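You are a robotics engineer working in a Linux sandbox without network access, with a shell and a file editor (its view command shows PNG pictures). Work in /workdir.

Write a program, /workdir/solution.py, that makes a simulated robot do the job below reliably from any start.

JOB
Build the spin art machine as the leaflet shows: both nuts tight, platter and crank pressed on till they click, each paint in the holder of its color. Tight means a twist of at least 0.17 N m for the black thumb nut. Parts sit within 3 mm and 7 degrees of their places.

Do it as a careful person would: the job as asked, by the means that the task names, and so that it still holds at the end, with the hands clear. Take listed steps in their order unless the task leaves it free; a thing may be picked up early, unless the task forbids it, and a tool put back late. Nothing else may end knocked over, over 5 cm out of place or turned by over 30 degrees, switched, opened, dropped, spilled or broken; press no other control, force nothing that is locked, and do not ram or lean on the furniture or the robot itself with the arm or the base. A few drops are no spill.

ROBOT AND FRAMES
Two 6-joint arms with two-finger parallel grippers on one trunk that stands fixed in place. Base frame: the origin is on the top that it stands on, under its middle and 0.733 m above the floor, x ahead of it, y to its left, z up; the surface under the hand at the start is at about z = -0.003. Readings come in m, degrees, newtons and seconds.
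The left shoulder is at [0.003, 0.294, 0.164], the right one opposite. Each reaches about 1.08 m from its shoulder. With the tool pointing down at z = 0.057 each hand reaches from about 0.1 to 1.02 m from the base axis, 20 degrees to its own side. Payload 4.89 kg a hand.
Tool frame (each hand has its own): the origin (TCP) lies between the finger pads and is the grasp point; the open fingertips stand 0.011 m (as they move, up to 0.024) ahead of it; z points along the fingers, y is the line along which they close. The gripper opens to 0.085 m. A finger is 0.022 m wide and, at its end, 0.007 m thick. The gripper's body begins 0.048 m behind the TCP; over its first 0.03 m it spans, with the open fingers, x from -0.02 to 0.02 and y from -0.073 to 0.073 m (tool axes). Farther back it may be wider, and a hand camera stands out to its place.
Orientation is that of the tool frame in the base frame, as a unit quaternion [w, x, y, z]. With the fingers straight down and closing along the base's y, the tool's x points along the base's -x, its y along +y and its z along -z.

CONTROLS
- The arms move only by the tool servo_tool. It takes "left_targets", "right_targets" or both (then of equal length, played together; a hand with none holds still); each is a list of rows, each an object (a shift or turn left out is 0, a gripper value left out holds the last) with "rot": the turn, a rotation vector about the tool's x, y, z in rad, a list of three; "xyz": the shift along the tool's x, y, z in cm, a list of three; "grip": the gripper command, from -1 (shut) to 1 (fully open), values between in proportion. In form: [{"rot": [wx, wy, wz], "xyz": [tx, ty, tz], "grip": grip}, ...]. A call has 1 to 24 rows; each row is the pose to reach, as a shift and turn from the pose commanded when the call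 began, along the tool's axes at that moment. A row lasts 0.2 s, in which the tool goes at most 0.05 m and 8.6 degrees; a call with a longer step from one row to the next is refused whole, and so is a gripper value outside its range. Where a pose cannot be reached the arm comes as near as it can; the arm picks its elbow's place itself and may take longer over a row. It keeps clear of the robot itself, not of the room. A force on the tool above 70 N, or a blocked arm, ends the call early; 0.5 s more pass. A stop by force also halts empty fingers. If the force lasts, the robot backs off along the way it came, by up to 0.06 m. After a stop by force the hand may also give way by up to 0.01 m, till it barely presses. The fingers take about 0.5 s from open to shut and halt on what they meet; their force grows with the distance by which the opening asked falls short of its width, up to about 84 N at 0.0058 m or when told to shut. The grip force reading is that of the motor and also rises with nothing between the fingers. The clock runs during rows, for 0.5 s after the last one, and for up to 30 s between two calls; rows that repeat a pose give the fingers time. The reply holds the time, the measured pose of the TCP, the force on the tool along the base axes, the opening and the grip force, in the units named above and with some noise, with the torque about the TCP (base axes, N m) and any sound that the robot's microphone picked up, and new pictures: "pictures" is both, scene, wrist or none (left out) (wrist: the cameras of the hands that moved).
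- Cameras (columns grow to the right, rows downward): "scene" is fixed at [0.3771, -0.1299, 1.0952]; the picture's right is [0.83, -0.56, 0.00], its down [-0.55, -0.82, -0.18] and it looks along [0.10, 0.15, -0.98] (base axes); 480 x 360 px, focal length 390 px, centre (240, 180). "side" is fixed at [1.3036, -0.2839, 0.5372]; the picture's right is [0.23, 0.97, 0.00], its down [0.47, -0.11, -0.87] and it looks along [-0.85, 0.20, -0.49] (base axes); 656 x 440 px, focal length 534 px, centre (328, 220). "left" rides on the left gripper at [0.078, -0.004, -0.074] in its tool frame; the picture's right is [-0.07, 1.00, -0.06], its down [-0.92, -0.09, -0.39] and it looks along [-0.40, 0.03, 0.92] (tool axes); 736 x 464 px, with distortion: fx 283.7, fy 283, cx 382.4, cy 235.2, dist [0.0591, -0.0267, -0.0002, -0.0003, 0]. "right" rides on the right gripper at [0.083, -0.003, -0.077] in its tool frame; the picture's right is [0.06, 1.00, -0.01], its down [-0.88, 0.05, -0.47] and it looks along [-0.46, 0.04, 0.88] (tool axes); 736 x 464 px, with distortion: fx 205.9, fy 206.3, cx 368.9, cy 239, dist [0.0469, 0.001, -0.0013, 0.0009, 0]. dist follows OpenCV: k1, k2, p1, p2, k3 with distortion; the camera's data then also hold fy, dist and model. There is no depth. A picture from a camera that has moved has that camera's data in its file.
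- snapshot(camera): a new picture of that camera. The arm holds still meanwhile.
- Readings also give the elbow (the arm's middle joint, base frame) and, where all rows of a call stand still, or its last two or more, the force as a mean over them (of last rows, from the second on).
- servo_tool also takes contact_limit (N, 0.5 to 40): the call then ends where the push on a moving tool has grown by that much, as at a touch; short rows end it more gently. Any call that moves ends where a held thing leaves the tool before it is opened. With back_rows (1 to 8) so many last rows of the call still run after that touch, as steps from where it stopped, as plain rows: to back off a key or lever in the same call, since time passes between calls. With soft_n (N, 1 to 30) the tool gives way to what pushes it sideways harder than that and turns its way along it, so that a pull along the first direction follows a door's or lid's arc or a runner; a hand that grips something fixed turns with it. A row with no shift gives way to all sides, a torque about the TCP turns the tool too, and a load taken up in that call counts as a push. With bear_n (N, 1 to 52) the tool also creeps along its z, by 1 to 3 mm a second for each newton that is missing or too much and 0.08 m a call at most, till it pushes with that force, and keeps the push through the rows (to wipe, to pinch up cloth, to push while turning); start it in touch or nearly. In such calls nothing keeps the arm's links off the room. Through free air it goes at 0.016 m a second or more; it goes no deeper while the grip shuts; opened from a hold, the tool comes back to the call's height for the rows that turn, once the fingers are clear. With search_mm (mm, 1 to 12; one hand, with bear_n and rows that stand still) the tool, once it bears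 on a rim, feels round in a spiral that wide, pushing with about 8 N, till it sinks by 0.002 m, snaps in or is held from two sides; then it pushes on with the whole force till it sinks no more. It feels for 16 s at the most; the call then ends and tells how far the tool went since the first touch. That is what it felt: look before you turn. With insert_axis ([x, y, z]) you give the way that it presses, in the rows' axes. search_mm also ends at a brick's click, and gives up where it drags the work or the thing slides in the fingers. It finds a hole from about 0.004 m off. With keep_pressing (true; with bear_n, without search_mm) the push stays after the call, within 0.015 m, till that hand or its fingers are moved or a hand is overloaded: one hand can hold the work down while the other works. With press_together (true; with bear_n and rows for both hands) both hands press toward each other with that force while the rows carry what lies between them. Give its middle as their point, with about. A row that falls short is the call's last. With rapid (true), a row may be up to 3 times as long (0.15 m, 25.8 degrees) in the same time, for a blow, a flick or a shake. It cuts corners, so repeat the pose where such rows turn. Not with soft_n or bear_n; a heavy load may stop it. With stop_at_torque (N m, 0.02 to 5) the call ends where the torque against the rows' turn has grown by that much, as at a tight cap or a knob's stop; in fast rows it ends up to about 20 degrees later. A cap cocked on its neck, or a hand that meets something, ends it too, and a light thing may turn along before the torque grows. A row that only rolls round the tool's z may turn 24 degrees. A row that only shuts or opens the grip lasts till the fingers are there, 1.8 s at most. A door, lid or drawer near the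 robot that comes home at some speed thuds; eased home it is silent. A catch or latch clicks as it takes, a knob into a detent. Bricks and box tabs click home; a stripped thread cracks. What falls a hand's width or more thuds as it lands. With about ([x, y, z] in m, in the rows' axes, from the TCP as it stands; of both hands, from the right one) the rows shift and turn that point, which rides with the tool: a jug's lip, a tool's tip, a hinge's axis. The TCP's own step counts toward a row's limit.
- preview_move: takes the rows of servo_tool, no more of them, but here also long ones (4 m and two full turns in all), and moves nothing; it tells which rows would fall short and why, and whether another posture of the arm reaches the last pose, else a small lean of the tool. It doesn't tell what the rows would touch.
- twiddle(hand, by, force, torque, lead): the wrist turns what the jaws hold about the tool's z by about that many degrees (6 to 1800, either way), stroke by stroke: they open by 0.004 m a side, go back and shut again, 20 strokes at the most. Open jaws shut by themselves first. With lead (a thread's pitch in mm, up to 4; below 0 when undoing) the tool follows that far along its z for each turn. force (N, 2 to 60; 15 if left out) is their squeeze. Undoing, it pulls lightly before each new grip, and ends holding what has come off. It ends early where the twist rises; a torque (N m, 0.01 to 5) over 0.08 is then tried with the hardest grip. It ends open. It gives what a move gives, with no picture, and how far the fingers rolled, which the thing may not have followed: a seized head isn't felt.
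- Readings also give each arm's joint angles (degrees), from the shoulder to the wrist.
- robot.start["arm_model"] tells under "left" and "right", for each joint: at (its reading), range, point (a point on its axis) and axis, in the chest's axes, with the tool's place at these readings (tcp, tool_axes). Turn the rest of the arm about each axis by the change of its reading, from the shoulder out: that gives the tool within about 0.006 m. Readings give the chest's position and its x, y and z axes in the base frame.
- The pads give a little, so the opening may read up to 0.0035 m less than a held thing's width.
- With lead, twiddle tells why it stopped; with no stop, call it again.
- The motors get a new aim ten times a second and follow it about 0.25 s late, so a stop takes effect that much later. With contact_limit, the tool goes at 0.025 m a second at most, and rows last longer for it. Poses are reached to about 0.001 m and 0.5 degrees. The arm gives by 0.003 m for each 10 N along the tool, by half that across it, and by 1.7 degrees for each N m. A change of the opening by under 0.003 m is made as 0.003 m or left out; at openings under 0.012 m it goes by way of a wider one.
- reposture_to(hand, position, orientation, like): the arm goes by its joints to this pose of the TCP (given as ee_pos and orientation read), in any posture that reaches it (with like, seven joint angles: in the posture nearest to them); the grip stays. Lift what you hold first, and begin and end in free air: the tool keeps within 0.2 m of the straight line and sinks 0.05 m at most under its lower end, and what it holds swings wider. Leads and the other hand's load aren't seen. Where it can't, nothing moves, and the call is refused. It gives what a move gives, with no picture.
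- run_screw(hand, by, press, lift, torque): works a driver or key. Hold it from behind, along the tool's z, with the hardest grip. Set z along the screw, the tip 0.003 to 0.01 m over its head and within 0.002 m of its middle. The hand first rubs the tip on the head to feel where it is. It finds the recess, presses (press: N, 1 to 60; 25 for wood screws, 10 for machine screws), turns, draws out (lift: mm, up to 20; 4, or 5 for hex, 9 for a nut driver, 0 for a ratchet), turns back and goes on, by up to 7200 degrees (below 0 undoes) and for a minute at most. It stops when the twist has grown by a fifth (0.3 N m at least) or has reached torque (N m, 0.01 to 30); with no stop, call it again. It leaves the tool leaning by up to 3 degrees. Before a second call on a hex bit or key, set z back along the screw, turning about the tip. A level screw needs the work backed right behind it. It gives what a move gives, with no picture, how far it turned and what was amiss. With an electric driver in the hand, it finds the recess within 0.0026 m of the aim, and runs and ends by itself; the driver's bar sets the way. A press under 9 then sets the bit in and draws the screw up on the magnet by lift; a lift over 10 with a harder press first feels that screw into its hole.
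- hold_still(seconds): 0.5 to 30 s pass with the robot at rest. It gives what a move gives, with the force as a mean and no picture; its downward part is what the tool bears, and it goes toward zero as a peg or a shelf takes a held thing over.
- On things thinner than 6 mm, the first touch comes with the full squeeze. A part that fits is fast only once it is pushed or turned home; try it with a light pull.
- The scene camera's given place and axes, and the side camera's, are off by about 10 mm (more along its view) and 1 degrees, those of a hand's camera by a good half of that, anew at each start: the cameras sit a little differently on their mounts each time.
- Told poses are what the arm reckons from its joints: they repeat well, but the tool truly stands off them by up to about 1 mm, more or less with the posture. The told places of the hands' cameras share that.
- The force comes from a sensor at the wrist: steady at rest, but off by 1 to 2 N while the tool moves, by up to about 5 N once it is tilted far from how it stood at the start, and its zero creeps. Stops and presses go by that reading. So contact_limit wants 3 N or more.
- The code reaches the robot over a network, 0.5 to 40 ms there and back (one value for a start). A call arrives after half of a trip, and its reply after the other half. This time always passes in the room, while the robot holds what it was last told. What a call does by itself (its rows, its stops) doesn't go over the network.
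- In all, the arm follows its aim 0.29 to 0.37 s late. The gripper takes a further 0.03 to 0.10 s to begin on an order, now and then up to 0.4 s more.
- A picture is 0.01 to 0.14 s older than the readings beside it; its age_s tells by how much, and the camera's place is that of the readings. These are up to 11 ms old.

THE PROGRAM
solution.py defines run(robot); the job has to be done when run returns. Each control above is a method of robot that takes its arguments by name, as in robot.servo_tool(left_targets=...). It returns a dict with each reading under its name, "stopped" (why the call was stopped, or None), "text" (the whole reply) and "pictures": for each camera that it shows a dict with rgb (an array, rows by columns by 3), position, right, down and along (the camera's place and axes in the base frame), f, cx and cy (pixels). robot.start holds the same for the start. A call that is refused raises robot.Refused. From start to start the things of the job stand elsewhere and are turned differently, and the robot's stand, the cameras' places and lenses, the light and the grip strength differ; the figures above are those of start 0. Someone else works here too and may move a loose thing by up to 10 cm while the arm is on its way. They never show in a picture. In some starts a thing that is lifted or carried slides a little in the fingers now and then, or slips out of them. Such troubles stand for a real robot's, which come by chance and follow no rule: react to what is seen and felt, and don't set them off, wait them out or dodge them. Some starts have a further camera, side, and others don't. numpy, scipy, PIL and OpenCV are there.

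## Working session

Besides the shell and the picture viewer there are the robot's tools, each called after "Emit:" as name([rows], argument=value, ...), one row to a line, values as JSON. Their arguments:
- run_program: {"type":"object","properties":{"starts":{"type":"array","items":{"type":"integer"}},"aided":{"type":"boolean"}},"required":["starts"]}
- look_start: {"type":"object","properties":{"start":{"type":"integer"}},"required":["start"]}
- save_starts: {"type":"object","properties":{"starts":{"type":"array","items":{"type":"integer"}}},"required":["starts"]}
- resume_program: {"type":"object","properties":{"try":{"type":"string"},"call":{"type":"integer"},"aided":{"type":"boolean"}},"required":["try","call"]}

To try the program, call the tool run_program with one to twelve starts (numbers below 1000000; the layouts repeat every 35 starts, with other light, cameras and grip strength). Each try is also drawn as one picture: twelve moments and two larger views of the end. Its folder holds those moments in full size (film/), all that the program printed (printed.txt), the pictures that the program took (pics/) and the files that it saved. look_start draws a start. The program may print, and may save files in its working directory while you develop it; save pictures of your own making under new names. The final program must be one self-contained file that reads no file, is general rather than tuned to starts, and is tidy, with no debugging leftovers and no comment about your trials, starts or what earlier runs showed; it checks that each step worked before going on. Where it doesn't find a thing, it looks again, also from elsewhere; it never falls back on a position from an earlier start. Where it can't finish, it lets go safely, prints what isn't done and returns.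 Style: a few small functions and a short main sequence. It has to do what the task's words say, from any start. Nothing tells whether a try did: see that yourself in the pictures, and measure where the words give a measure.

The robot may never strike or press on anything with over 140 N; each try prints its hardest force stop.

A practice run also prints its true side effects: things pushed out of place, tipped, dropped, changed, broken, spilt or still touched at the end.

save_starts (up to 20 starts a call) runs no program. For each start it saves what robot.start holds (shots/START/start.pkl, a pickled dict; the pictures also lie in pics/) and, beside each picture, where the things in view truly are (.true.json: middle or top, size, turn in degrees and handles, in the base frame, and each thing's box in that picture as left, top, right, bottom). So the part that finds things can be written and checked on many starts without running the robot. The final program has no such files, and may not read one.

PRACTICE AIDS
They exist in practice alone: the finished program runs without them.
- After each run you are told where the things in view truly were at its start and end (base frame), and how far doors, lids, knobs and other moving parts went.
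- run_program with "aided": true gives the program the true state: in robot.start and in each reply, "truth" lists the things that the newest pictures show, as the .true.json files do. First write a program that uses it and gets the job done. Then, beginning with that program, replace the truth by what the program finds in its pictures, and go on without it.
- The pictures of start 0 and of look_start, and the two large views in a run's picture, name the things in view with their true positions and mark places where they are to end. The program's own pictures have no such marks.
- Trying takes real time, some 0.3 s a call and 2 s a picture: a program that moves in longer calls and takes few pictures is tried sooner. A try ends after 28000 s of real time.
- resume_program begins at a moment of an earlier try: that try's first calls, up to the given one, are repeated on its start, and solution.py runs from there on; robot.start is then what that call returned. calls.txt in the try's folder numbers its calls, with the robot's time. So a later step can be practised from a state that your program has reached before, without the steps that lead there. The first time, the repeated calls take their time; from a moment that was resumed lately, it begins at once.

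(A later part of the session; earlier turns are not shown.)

```bash
cd /workdir/dev; ls; wc -l src/*; cat src/a_geom.py
```

```text
cal
cal4.pkl
collect.py
exp1.py
geofit.py
geofit2.py
geofit3.py
ims0.pkl
ims1.pkl
leaf.py
lib0.py
m0.png
m1.png
m2.png
mont.py
o0
o1
off.py
par.sh
show.py
src
t1.py
t2.py
t3.py
t4.py
t5.py
t6.py
tr.py
v.png
v2.png
vw.py
  244 src/a_geom.py
  158 src/b_arm.py
  266 src/c_vision.py
   69 src/d_parts.py
  220 src/e_bench.py
  957 total
"""Builds the spin art machine: gears, bridge, nuts, splash guard, platter, crank and paints.

Every part is a small solid model. The hand cameras are calibrated on the machine's base, parts are found by colour
and fitted to their edges in several pictures, and each step is checked by sight and touch before the next one.
Lengths are in m and angles in degrees unless a name or comment says otherwise. Poses are 4 x 4 matrices.
"""
import itertools
from dataclasses import dataclass, field, replace
from functools import lru_cache

import cv2
import numpy as np
from scipy.optimize import least_squares
from scipy.spatial.transform import Rotation

MM = 0.001
X, Y, Z = np.eye(3)
norm = np.linalg.norm


class Trouble(Exception):
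    """A step did not work."""


# ---------------------------------------------------------------- poses

def pose(position=(0, 0, 0), rotation=np.eye(3)):
    result = np.eye(4)
    result[:3, :3], result[:3, 3] = rotation, position
    return result


def shift(x=0.0, y=0.0, z=0.0):
    return pose((x, y, z))


def nudge(six):
    """The pose for a shift and a rotation vector."""
    return pose(six[:3], cv2.Rodrigues(np.array(six[3:6], float))[0])


def turn(axis, degrees):
    return nudge(np.r_[0, 0, 0, np.radians(degrees) * np.asarray(axis)])


def inverse(frame):
    return pose(-frame[:3, :3].T @ frame[:3, 3], frame[:3, :3].T)


def apply(frame, points):
    return np.asarray(points) @ frame[:3, :3].T + frame[:3, 3]


def rotvec(frame):
    return Rotation.from_matrix(frame[:3, :3]).as_rotvec()


def unit(vectors):
    return vectors / np.maximum(norm(vectors, axis=-1, keepdims=True), 1e-12)


def heading(vector):
    return np.degrees(np.arctan2(vector[1], vector[0]))


def wrap(angle, period=360.0):
    return (angle + period / 2) % period - period / 2


def tilt(frame):
    return np.degrees(np.arccos(np.clip(frame[2, 2], -1, 1)))


def angle_between(one, other):
    return np.degrees(norm(rotvec(inverse(one) @ other)))


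def swing(start, end):
    """The shortest turn that takes one direction to another."""
    axis = np.cross(start, end)
    return turn(unit(axis), np.degrees(np.arctan2(norm(axis), np.dot(start, end))))


def turned_about(frame, rotation, point):
    return pose(point) @ rotation @ pose(-np.asarray(point)) @ frame


def circle(angles):
    return np.stack([np.cos(angles), np.sin(angles)], -1)


def at_height(points, z):
    return np.c_[points, np.broadcast_to(z, len(points))]


def top(rated, count=1):
    return sorted(rated, key=lambda pair: -pair[0])[:count]


def cheapest(priced, surcharge):
    """The lowest total and its choice among (price, choice) pairs; the surcharge is reckoned only while it matters."""
    best = np.inf, None
    for price, choice in sorted(priced, key=lambda pair: pair[0]):
        if price >= best[0]:
            break
        best = min(best, (price + surcharge(choice), choice), key=lambda pair: pair[0])
    return best


# ---------------------------------------------------------------- solid models

TOOTH_DEPTH, TOOTH_FOOT, TOOTH_TIP = 6.3, 2.7, 1.4


@dataclass(frozen=True)
class Prism:
    """An upright piece of a model, in mm: a rounded box, cylinder, tube or toothed wheel, or a flat ring mark."""
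    r: float
    z0: float
    z1: float
    x: float = 0.0
    y: float = 0.0
    hx: float = 0.0
    hy: float = 0.0
    bore: float = 0.0
    teeth: int = 0
    coloured: bool = True

    @lru_cache(None)
    def outline(self):
        """Points round the cross-section, and the outline's direction at each."""
        if self.teeth:
            points, along = self.tooth_outline()
        elif self.hx:
            sides = circle(np.arange(4) * np.pi / 2)
            along = np.repeat(sides[:, ::-1], 16, 0)
            points = np.repeat(sides, 16, 0) * (self.hx + self.r, self.hy + self.r)
            points += along * np.tile(np.linspace(-0.95, 0.95, 16), 4)[:, None] * (self.hx, self.hy)
        else:
            out = circle(np.linspace(0, 2 * np.pi, 12 if self.r < 5 else 32 if self.r < 25 else 72, endpoint=False))
            points, along = out * self.r, out[:, ::-1] * (-1, 1)
        if self.bore:
            out = circle(np.linspace(0, 2 * np.pi, 16 if self.bore < 5 else 32, endpoint=False))
            points, along = np.r_[points, out * self.bore], np.r_[along, out[:, ::-1] * (-1, 1)]
        return points + (self.x, self.y), along

    def tooth_outline(self):
        foot, tip = complex(self.r - TOOTH_DEPTH, TOOTH_FOOT), complex(self.r, TOOTH_TIP)
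        flank = foot + (tip - foot) * np.array([0.4, 0.7])
        spin = np.exp(2j * np.pi * np.arange(self.teeth) / self.teeth)[:, None]
        points = (spin * np.r_[flank, flank.conj(), self.r]).ravel()
        along = (spin * np.r_[[tip - foot] * 2, [(tip - foot).conjugate()] * 2, 1j]).ravel()
        return np.c_[points.real, points.imag], unit(np.c_[along.real, along.imag])

    def edges(self, eye):
        """Points on the rims and on the contour seen from the eye, with their directions."""
        flat, along = self.outline()
        levels = [self.z1] if self.z0 == self.z1 else [self.z0, self.z1]
        if self.teeth:
            levels = [self.z1 if eye[2] > self.z0 else self.z0]
        points, directions = [at_height(flat, z) for z in levels], [at_height(along, 0)] * len(levels)
        offset = eye[:2] - (self.x, self.y)
        if not (self.hx or self.teeth) and self.z1 - self.z0 > 5.5 and norm(offset) > self.r:
            spread = np.arccos(self.r / norm(offset))
            sides = circle(np.arctan2(offset[1], offset[0]) + np.array([-spread, spread])) * self.r + (self.x, self.y)
            for share in np.linspace(0.15, 0.85, 8 if self.z1 - self.z0 > 12.5 else 3):
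                points.append(at_height(sides, self.z0 + share * (self.z1 - self.z0)))
                directions.append([Z, Z])
        return np.concatenate(points), np.concatenate(directions)

    def distance(self, points):
        """Signed distance of points from the surface."""
        dx, dy = abs(points[..., 0] - self.x) - self.hx, abs(points[..., 1] - self.y) - self.hy
        radial = np.hypot(np.maximum(dx, 0), np.maximum(dy, 0)) + np.minimum(np.maximum(dx, dy), 0)
        across = np.maximum(radial - self.r, self.bore - radial) if self.bore else radial - self.r
        along = np.maximum(self.z0 - points[..., 2], points[..., 2] - self.z1)
        return np.hypot(np.maximum(across, 0), np.maximum(along, 0)) + np.minimum(np.maximum(across, along), 0)

    def hides(self, points, eye):
        """Which of the points this piece covers, seen from the eye."""
        half = np.array([self.hx + self.r, self.hy + self.r, (self.z1 - self.z0) / 2])
        middle = np.array([self.x, self.y, (self.z0 + self.z1) / 2])
        rays = eye - points + 1e-9
        a, b = (middle - half - points) / rays, (middle + half - points) / rays
        enter, leave = np.minimum(a, b).max(1).clip(0, 1), np.maximum(a, b).min(1).clip(0, 1)
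        hit = leave > enter
        if hit.any():
            steps = np.linspace(enter[hit], leave[hit], 30 if self.bore else 12)[..., None]
            hit[hit] = self.distance(points[hit] + steps * rays[hit]).min(0) < -0.15
        return hit


@lru_cache(None)
def surface(shape, spacing):
    """Points on a model's sides, in rings at most so many mm apart."""
    return np.concatenate([at_height(p.outline()[0][::2], z) for p in shape
                           for z in np.linspace(p.z0, p.z1, 2 + int((p.z1 - p.z0) / spacing))])


@dataclass(eq=False)
class Body:
    """A model at a pose. Its scale takes the model's mm to m; the arms keep its margin away from it."""
    name: str
    shape: tuple
    frame: np.ndarray = field(default_factory=pose)
    scale: float = MM
    margin: float = 0.004

    @property
    def position(self):
        return self.frame[:3, 3]

    @property
    def middle(self):
        points = self.points()
        return (points.min(0) + points.max(0)) / 2

    def point(self, x=0.0, y=0.0, z=0.0):
        return self.to_world(np.array([x, y, z]))

    def to_world(self, points):
        return apply(self.frame, points * self.scale)

    def to_model(self, points):
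        return apply(inverse(self.frame), points) / self.scale

    def at(self, frame):
        return replace(self, frame=frame)

    def points(self, spacing=np.inf):
        return self.to_world(surface(self.shape, spacing))

    def distance(self, points):
        local = self.to_model(points)
        return np.min([p.distance(local) for p in self.shape], 0) * self.scale

    def hides(self, points, eye):
        local, eye = self.to_model(points), self.to_model(eye)
        return np.any([p.hides(local, eye) for p in self.shape if p.z1 > p.z0], 0)

    def edges(self, eye):
        """Edge points and directions in the model's own frame."""
        points, directions = zip(*[p.edges(self.to_model(eye)) for p in self.shape])
        return np.concatenate(points), np.concatenate(directions)
```

```bash
cd /workdir/dev; cat src/b_arm.py
```

```text
# ---------------------------------------------------------------- arms

DOWN = turn(Y, 180)
WIDE = 0.085
ROLL_LIMIT = 165
UPPER_ARM, FOREARM, SIDE_OFFSET, WRIST_LINK, HAND_LENGTH = 0.425, 0.392, 0.134, 0.1, 0.242
LINK_RADII = np.repeat([0.065, 0.05, 0.055, 0.04, 0.045, 0.045], 16)
FINGER = (0, 38, 22, 7.4), (8, 40, 22, 14), (39, 70, 39, 32)  # mm from and to behind the tip, width, thickness
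PALM = (Prism(0, -95, -46, hx=20, hy=68), Prism(43, -280, -67), Prism(0, -118, -82, x=-45, hx=15, hy=22),
        Prism(0, -115, -63, x=75, hx=37, hy=25))


def tip_reach(gap):
    """How far the fingertips stand ahead of the TCP."""
    return np.sqrt(0.05715 ** 2 - (gap / 2 - 0.006) ** 2) - 0.03315


def hand_model(tool, gap):
    gap = round(float(gap), 3)
    half, tip = gap / 2 / MM, tip_reach(gap) / MM
    fingers = tuple(Prism(0, tip - back, tip - front, y=side * (half + thick / 2), hx=wide / 2, hy=thick / 2)
                    for front, back, wide, thick in FINGER for side in (-1, 1))
    return Body("hand", fingers + PALM, tool, margin=0.04)


class Arm:
    """One arm: its readings, its reach and its moves. The load is the held part, in the tool's frame."""

    def __init__(self, robot, side):
        self.robot, self.side, self.reply = robot, side, robot.start
        self.sign = -1 if side == "left" else 1
        self.hub = np.add(robot.start["arm_model"][side]["point"][0], robot.start["chest position"])
        self.mount, self.grey = np.zeros(6), np.full(3, 90.0)
        self.load, self.rest, self.clicks = None, self.tool, 0

    def read(self, name):
        return np.array(self.reply[f"{self.side}_{name}"], float)

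    @property
    def tool(self):
        return pose(self.read("ee_pos"), Rotation.from_quat(np.roll(self.read("orientation"), -1)).as_matrix())

    @property
    def gap(self):
        return float(self.read("finger_gap"))

    @property
    def held(self):
        return self.load.at(self.tool @ self.load.frame)

    def directions(self, position, pointing):
        """The way the arm faces, its inner side and the way of its wrist link."""
        wrist = position - HAND_LENGTH * pointing - self.hub
        aside = np.arcsin(min(1.0, SIDE_OFFSET / norm(wrist[:2])))
        ahead = np.r_[circle(np.arctan2(wrist[1], wrist[0]) - self.sign * aside), 0]
        inward = self.sign * np.cross(Z, ahead)
        return ahead, inward, -self.sign * unit(np.cross(inward, pointing))

    def roll(self, tool):
        link = self.directions(tool[:3, 3], tool[:3, 2])[2]
        return -heading(-link @ tool[:3, :3])

    def rolled(self, position, pointing, roll):
        """The tool's pose with the last joint at this angle."""
        back = -self.directions(position, pointing)[2]
        return pose(position, np.c_[back, np.cross(pointing, back), pointing]) @ turn(Z, roll)

    def links(self, tool):
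        """Points along the arm's links, or None where the pose is out of reach."""
        ahead, inward, link = self.directions(tool[:3, 3], tool[:3, 2])
        wrist, offset = tool[:3, 3] - HAND_LENGTH * tool[:3, 2] - self.hub, SIDE_OFFSET * inward
        end = wrist - WRIST_LINK * link - offset
        span = norm(end)
        if not 0.14 < span < 0.8 or norm(wrist[:2]) < 0.19 or abs(self.roll(tool)) > ROLL_LIMIT + 3:
            return None
        rise = np.arctan2(end[2], end @ ahead)
        rise += np.arccos((UPPER_ARM ** 2 + span ** 2 - FOREARM ** 2) / (2 * UPPER_ARM * span))
        elbow = UPPER_ARM * (np.cos(rise) * ahead + np.sin(rise) * Z)
        starts = [0 * offset, 1.03 * offset, elbow + offset, elbow, end, end + offset]
        ends = [1.18 * offset, elbow + offset, elbow, end, end + offset, wrist]
        return self.hub + np.linspace(starts, ends, 16, axis=1).reshape(-1, 3)

    def crowding(self, tool, obstacles, gap=None, extra=0.0, with_load=False):
        """By how many mm in all the arm at this pose comes within the obstacles' margins."""
        links = self.links(tool)
        if links is None:
            return 1000.0
        points = [links, hand_model(tool, self.gap if gap is None else gap).points(14)]
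        if with_load and self.load:
            points.append(apply(tool, self.load.points(14)))
        own = np.r_[links[:32:3], [self.hub - 0.08 * Z]]
        total = max(0.0, 0.115 - norm(points[1][::7, None] - own, axis=2).min())
        points = np.concatenate(points)
        radii = np.r_[LINK_RADII, np.full(len(points) - len(links), extra)]
        for body in obstacles:
            size = abs(surface(body.shape, np.inf)).max() * body.scale
            near = (abs(points - body.position).max(1) - radii) < 1.5 * size + body.margin
            total += (body.margin + radii[near] - body.distance(points[near])).max(initial=0) if near.any() else 0
        return total / MM

    def between(self, start, goal, step=0.04, step_turn=8.0):
        """Poses that lead from start to goal without taking the wrist past its stops."""
        ends = np.array([np.r_[p[:3, 3], p[:3, 2], self.roll(p)] for p in (start, goal)])
        count = 1 + int(norm(ends[1, :3] - ends[0, :3]) / step)
        while True:
            path = [self.rolled(v[:3], unit(v[3:6]), v[6]) for v in np.linspace(*ends, count + 1)]
            widest = max(map(angle_between, path, path[1:]))
            if widest <= step_turn or count > 100:
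                return path[1:]
            count = 1 + int(count * widest / step_turn)

    def send(self, rows, **options):
        """Plays rows. Tells whether a stop that was asked for ended them."""
        self.reply = self.robot.servo_tool(**{f"{self.side}_targets": rows}, **options)
        self.clicks += any(sound in str(self.reply.get("heard")) for sound in ("snap", "click"))
        stop = self.reply["stopped"] or ""
        if "out of reach" in self.reply["text"] or "blocked" in stop or "left the" in stop or (stop and not options):
            raise Trouble(f"the {self.side} arm was stopped: {stop or 'out of reach'}")
        return bool(stop)

    def follow(self, path, gap=None, **options):
        grip = {} if gap is None else {"grip": float(np.clip(2 * gap / WIDE - 1, -1, 1))}
        for first in range(0, len(path), 24):
            steps = [inverse(self.tool) @ p for p in path[first:first + 24]]
            if self.send([{"xyz": (100 * s[:3, 3]).tolist(), "rot": rotvec(s).tolist(), **grip} for s in steps],
                         **options):
                return True
        return False

    def move(self, goal, gap=None, step=0.04, **options):
        return self.follow(self.between(self.tool, goal, step) + [goal] * 2, gap, **options)

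    def spin(self, roll, step=22.0, sink=0.0, **options):
        """Rolls the tool about its own axis till the last joint is at this angle."""
        by = roll - self.roll(self.tool)
        shares = [*np.linspace(0, 1, 2 + int(abs(by) / step))[1:], 1.0, 1.0]
        return self.send([{"rot": [0, 0, float(np.radians(by) * s)], "xyz": [0, 0, float(100 * sink * s)]}
                          for s in shares], **options)

    def set_gap(self, gap):
        self.send([{"grip": float(np.clip(2 * gap / WIDE - 1, -1, 1))}] * 2)

    def travel(self, goal, obstacles, gap=None):
        """Goes up, across and down to the goal, as low as is safe."""
        start = self.tool
        heights = np.arange(min(start[2, 3], goal[2, 3]), 0.5, 0.025)
        routes = [(10 * z, [shift(z=max(0, z - p[2, 3])) @ p for p in (start, goal)]) for z in heights]
        widest = max(self.gap, gap or 0)
        rise, drop = cheapest(routes, lambda route: max(
            self.crowding(p, obstacles, widest, 0.015, True) for p in route[:1] + self.between(*route, 0.025, 20)))[1]
        if rise[2, 3] > start[2, 3] + MM:
            self.move(rise)
        self.move(drop, gap)
        if drop[2, 3] > goal[2, 3] + MM:
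            self.move(goal)

    def look(self):
        return View(self.robot.snapshot(camera=self.side)["pictures"][self.side], self, self.tool, self.gap)
```

```bash
cd /workdir/dev; cat src/c_vision.py
```

```text
# ---------------------------------------------------------------- seeing

CELL = 0.004
GROUND = np.stack(np.meshgrid(np.arange(-0.1, 1.1, CELL), np.arange(-0.75, 0.75, CELL), indexing="ij"), -1)
FREE = (0.01, 0.01, 0.01, 0.3, 0.3, 0.3)
LEVEL = (0.02, 0.02, 0.0005, 0.0, 0.0, 0.2)


def sample(image, pixels):
    pixels = np.asarray(pixels, np.float32)
    values = cv2.remap(image, pixels.reshape(len(pixels), -1, 2), None, cv2.INTER_LINEAR)
    return values.reshape(pixels.shape[:-1] + image.shape[2:])


def grown(mask, pixels):
    return cv2.dilate(mask.astype(np.uint8), cv2.getStructuringElement(cv2.MORPH_ELLIPSE, (2 * pixels + 1,) * 2)) > 0


class View:
    """A picture of a hand camera. The arm's mount corrects the camera's told place."""

    def __init__(self, picture, arm, tool, gap):
        axes = np.c_[picture["right"], picture["down"], picture["along"]]
        self.arm, self.told = arm, pose(picture["position"], Rotation.from_matrix(axes).as_matrix())
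        self.focal = np.array([picture["f"], picture.get("fy", picture["f"])])
        self.centre, self.lens = np.array([picture["cx"], picture["cy"]]), picture.get("dist", np.zeros(5))
        self.image = cv2.GaussianBlur(picture["rgb"].astype(np.float32), (0, 0), 0.7)
        self.hand, self.clear = hand_model(tool, gap), np.zeros(self.image.shape[:2], np.float32)
        self.mask_hand()

    def mask_hand(self):
        self.clear[3:-3, 3:-3] = ~grown(self.silhouette(self.hand), 7)[3:-3, 3:-3]

    @property
    def eye(self):
        return apply(self.told, self.arm.mount[:3])

    def project(self, points):
        local = apply(inverse(self.told @ nudge(self.arm.mount)), points)
        depth = np.maximum(local[..., 2], 0.005)
        x, y = local[..., 0] / depth, local[..., 1] / depth
        k1, k2, p1, p2, k3 = self.lens
        square = np.minimum(x * x + y * y, 1.2 * norm(self.centre / self.focal) ** 2)
        gain = 1 + square * (k1 + square * (k2 + square * k3)) + 2 * (p1 * y + p2 * x)
        return np.stack([x * gain + p2 * square, y * gain + p1 * square], -1) * self.focal + self.centre

    def silhouette(self, body, coloured_only=False):
        mask = np.zeros(self.image.shape[:2], np.uint8)
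        for piece in body.shape:
            points = body.to_world(surface((piece,), np.inf))
            if (piece.coloured or not coloured_only) and apply(inverse(self.told), points)[:, 2].min() > 0:
                cv2.fillConvexPoly(mask, cv2.convexHull((16 * self.project(points)).astype(np.int32)), 1, shift=4)
        return mask > 0

    def uncovered(self, bodies):
        """1 where neither the fingers nor these bodies show."""
        return self.clear * ~grown(sum(map(self.silhouette, bodies), 0 * self.clear), 2)


def ground_map(views, images, weights, z):
    """The images seen from above on the level z, as a mean over the views; NaN where none shows."""
    points = at_height(GROUND.reshape(-1, 2), z).reshape(*GROUND.shape[:2], 3)
    total = sum(sample(np.dstack([image * weight, weight]), view.project(points))
                for view, image, weight in zip(views, images, weights))
    return total[..., 0] / np.where(total[..., 1] > 0.5, total[..., 1], np.nan)


def scan(views, feature, body, near, yaws, least=0.2):
    """Slides and turns a flat body from the origin to where the feature steps up most across its outline."""
    plate, images = body.shape[0], [feature(view) for view in views]
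    rings = [body.to_world(at_height(replace(plate, r=by).outline()[0][::2], plate.z1)) for by in (-22, -9, 7, 18)]
    levels, level = np.unique(np.round(np.array(rings)[..., 2], 2), return_inverse=True)
    maps = np.array([ground_map(views, images, [view.clear for view in views], z) for z in levels])
    places = GROUND[norm(GROUND - near[:2], axis=-1) < 0.22][::2]
    scores = []
    for yaw in yaws:
        cells = np.rint((places[:, None, None] + apply(turn(Z, yaw), rings)[..., :2] - GROUND[0, 0]) / CELL)
        i, j = np.moveaxis(cells.astype(int).clip(0, np.array(GROUND.shape[:2]) - 1), -1, 0)
        values = maps[level.reshape(4, -1), i, j]
        scores.append(np.nan_to_num(np.tanh(4 * (values[:, :2] - values[:, 2:]))).mean((1, 2)))
    yaw, place = np.unravel_index(np.argmax(scores), np.shape(scores))
    if np.max(scores) < least:
        raise Trouble(f"the {body.name} is not in sight")
    return body.at(shift(*places[place]) @ turn(Z, yaws[yaw]) @ body.frame)


def visible_edges(view, body, others=(), most=2000):
    """The body's edge points that are in sight, with their pixels and the edges' normals there."""
    points, along = (values[::1 + len(values) // most] for values in body.edges(view.eye))
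    world = body.to_world(points)
    pixels = view.project(world)
    normals = unit(view.project(body.to_world(points + 0.3 * along)) - pixels)[:, ::-1] * (1, -1)
    seen = sample(view.clear, pixels) > 0.99
    for other in (body, *others):
        seen &= ~other.hides(world, view.eye)
    return points[seen], pixels[seen], normals[seen]


def find_edges(view, body, reach, others=()):
    """For each edge point in sight: the point, the nearest clear edge in the picture, its normal and its strength."""
    points, pixels, normals = visible_edges(view, body, others)
    if not len(points):
        return points, pixels, normals, np.zeros(0)
    steps = np.arange(-reach - 1, reach + 1.1, 0.5)
    colours = np.sqrt(sample(view.image, pixels[:, None] + normals[:, None] * steps[:, None]) + 10)
    slope, steps = norm(colours[:, 2:] - colours[:, :-2], axis=-1), steps[2:-2]
    before, at, after = slope[:, :-2], slope[:, 1:-1], slope[:, 2:]
    peaks = at * (at > before) * (at >= after)
    best = np.arange(len(points)), (peaks * np.exp(-1.4 * (steps / reach) ** 2)).argmax(1)
    offsets = steps[best[1]] + (0.25 * (before - after) / np.minimum(before - 2 * at + after, -1e-6))[best].clip(-1, 1)
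    strength = ((peaks[best] - 0.15) / 0.5).clip(0, 1)
    return points, pixels + normals * offsets[:, None], normals, strength


def misses(body, views, edges):
    return np.concatenate([((view.project(body.to_world(points)) - pixels) * normals).sum(1)
                           for view, (points, pixels, normals, _) in zip(views, edges)])


def improve(errors, guess, weights, tolerance):
    """One robust Gauss-Newton step, with a unit pull of each unknown toward zero."""
    now = errors(guess)
    slopes = np.array([(errors(guess + 1e-3 * e) - now) / 1e-3 for e in np.eye(len(guess))]).T
    step = 0 * guess
    for _ in range(6):
        trusted = slopes.T * weights / (1 + ((now + slopes @ step) / tolerance) ** 2)
        step = -np.linalg.solve(trusted @ slopes + np.eye(len(guess)), trusted @ now + guess)
    return guess + step


def fit(body, views, reaches=(5, 4, 3, 2, 2), slack=FREE, others=(), about=None):
    """Moves the body onto its edges. The slack says how far its pose may go, then its scale and the camera's mount."""
    arm, slack = views[0].arm, np.r_[slack, np.zeros(13 - len(slack))]
    mount, spread, about = arm.mount, np.diag(slack)[:, slack > 0], body.frame if about is None else about

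    def varied(unknowns):
        change = spread @ unknowns
        arm.mount = mount + change[7:]
        frame = about @ nudge(change[:6]) @ inverse(about) @ body.frame
        return replace(body, frame=frame, scale=body.scale * (1 + change[6]))

    guess = np.zeros(spread.shape[1])
    for reach in reaches:
        edges = [find_edges(view, varied(guess), reach, others) for view in views]
        weights = np.concatenate([edge[3] for edge in edges])
        guess = improve(lambda unknowns: misses(varied(unknowns), views, edges), guess, weights, reach / 4)
    return varied(guess)


def support(body, views, others=()):
    """The share of the body's edges that the pictures show."""
    edges = [find_edges(view, body, 2, others) for view in views]
    hits = np.concatenate([edge[3] for edge in edges]) * np.exp(-misses(body, views, edges) ** 2)
    return hits.sum() / (len(hits) + 5)


def ramp(values, low, high):
    return ((values - low) / (high - low)).clip(0, 1)


@dataclass(frozen=True)
class Colour:
    """A hue with its tolerance, and ramps of saturation and of brightness against the grey board."""
    hue: float
    tolerance: float
    saturation: tuple
    brightness: tuple = (0.1, 0.3)

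    def __call__(self, view):
        balanced = (view.image / view.arm.grey * (0.94, 0.97, 1.04)).astype(np.float32)
        hue, saturation, brightness = cv2.split(cv2.cvtColor(balanced, cv2.COLOR_RGB2HSV))
        likeness = ramp(abs(wrap(hue - self.hue)), self.tolerance, self.tolerance / 2)
        return likeness * ramp(saturation, *self.saturation) * ramp(brightness, *self.brightness)


def edge_maps(view, blur):
    """How clear an edge runs across each of eight directions, at each pixel."""
    dy, dx = np.gradient(np.sqrt(view.image + 10), axis=(0, 1))
    xx, xy, yy = (dx * dx).sum(2), (dx * dy).sum(2), (dy * dy).sum(2)
    maps = np.array([c * c * xx + 2 * c * s * xy + s * s * yy for c, s in circle(np.arange(8) * np.pi / 8).tolist()])
    maps = (maps / (maps.max(0) + 1e-6)) ** 3 * ramp(np.sqrt(maps.max(0)), 0.12, 0.7) * view.clear
    return np.array([cv2.GaussianBlur(m - 0.5 * maps.mean(0), (0, 0), blur) for m in maps])


def rating(body, views, tints, others):
    """Near 1 where the body has its edges and its colour, and that colour ends with it."""
    plain = replace(body, shape=tuple(p for p in body.shape if not p.coloured))
    inside, outside = [], []
    for view, tint in zip(views, tints):
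        shown = view.silhouette(body)
        inside.append(tint[shown & ~view.silhouette(plain) & (view.clear > 0)])
        outside.append(tint[grown(shown, 7) & ~grown(shown, 1) & (view.clear > 0)])
    inside, outside = (np.concatenate([*values, [0]]).mean() for values in (inside, outside))
    return support(body, views, others) * min(1.0, 1.6 * inside) * (1 - 0.5 * outside)


def patches(views, tints, weights, z, size, allowed):
    """Where the colour stands out from its surroundings, the clearest place first."""
    seen = np.nan_to_num(ground_map(views, tints, weights, z))
    contrast = cv2.GaussianBlur(seen, (0, 0), 0.25 * size / CELL) - cv2.GaussianBlur(seen, (0, 0), 0.6 * size / CELL)
    peaks = (contrast >= cv2.dilate(contrast, np.ones((9, 9)))) & (contrast > 0.03) & allowed
    return at_height(GROUND[peaks][np.argsort(-contrast[peaks])], z)


class Finder:
    """Finds how a part lies at a spot: resting poses first, then any turn, each tried at all places near the spot."""

    def __init__(self, body, colour, spot, levels, views, others):
        self.body, self.spot, self.views, self.others = body, spot, views, others
        offsets = np.arange(-20, 21, 2) * MM
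        self.places = np.array(list(itertools.product(offsets, offsets, np.array(levels) - spot[2])))
        self.tints = [colour(view) * view.uncovered(others) for view in views]
        self.cues = [np.r_[edge_maps(view, view.focal[0] * MM / norm(view.eye - spot)), [tint]]
                     for view, tint in zip(views, self.tints)]
        self.moves = [self.index(view, view.project(spot + self.places) - view.project(spot)) for view in views]

    @staticmethod
    def index(view, pixels, layer=0):
        return np.rint(pixels).astype(int) @ (1, view.clear.shape[1]) + layer * view.clear.size

    def place(self, rotation):
        """The best match of the part turned this way."""
        body = self.body.at(rotation)
        body = body.at(pose(self.spot - np.r_[body.middle[:2], body.points()[:, 2].min()]) @ rotation)
        core = replace(body, shape=tuple(replace(p, r=p.r - 2, teeth=0, bore=0) for p in body.shape if p.coloured))
        core, score = core.points(12), 0
        for view, cues, moves in zip(self.views, self.cues, self.moves):
            _, pixels, normals = visible_edges(view, body, most=120)
            layers = np.rint(np.arctan2(normals[:, 1], normals[:, 0]) * 8 / np.pi).astype(int) % 8
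            inside = view.project(core[::1 + len(core) // 40])
            for weight, probes in (1.0, self.index(view, pixels, layers)), (0.3, self.index(view, inside, 8)):
                score += weight * cues.take(probes[:, None] + moves, mode="clip").sum(0) / (len(probes) + 3)
        return score.max(), body.at(pose(self.places[score.argmax()]) @ body.frame)

    def rate(self, body):
        return rating(body, self.views, self.tints, self.others)

    def polish(self, matches, slack):
        fits = [fit(body, self.views, slack=slack, others=self.others) for _, body in matches]
        if self.body.shape[0].teeth:
            best = max(fits, key=self.rate)
            spun = [best.at(best.frame @ turn(Z, yaw)) for yaw in range(0, 180, 2)]
            fits = [fit(max(spun, key=lambda b: support(b, self.views[:2])), self.views, (3, 2, 2), slack, self.others)]
        return top([(self.rate(body), body) for body in fits])[0]

    def upright(self):
        return self.polish(top([self.place(turn(Z, yaw)) for yaw in range(0, 360, 15)], 2), LEVEL)

    def any_way(self, tries):
        random = np.random.default_rng(0)
        turns = [turn(Z, yaw) @ turn(X, tip) for yaw in range(0, 360, 15) for tip in (15, 90, -90, 120, -120, 180)[:3 + tries]]
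        turns += [pose(rotation=r) for r in Rotation.random(tries + 1, random).as_matrix()]
        matches = top([self.place(rotation) for rotation in turns], 10)
        for spread in (0.22, 0.12)[:tries]:
            turns = [pose(rotation=body.frame[:3, :3]) @ nudge(np.r_[0, 0, 0, random.normal(0, spread, 3)])
                     for _, body in matches for _ in range(7)]
            matches = top(matches + [self.place(rotation) for rotation in turns], 10)
        return self.polish(matches[:6], FREE)

    def best(self, tries):
        upright = self.upright()
        if upright[0] > 0.6:
            return upright
        other = self.any_way(tries)
        log('   up %.2f any %.2f t%.0f' % (upright[0], other[0], tilt(other[1].frame)))  #D
        return upright if upright[0] + 0.25 * max(0, upright[0] - 0.2) > other[0] else other
```

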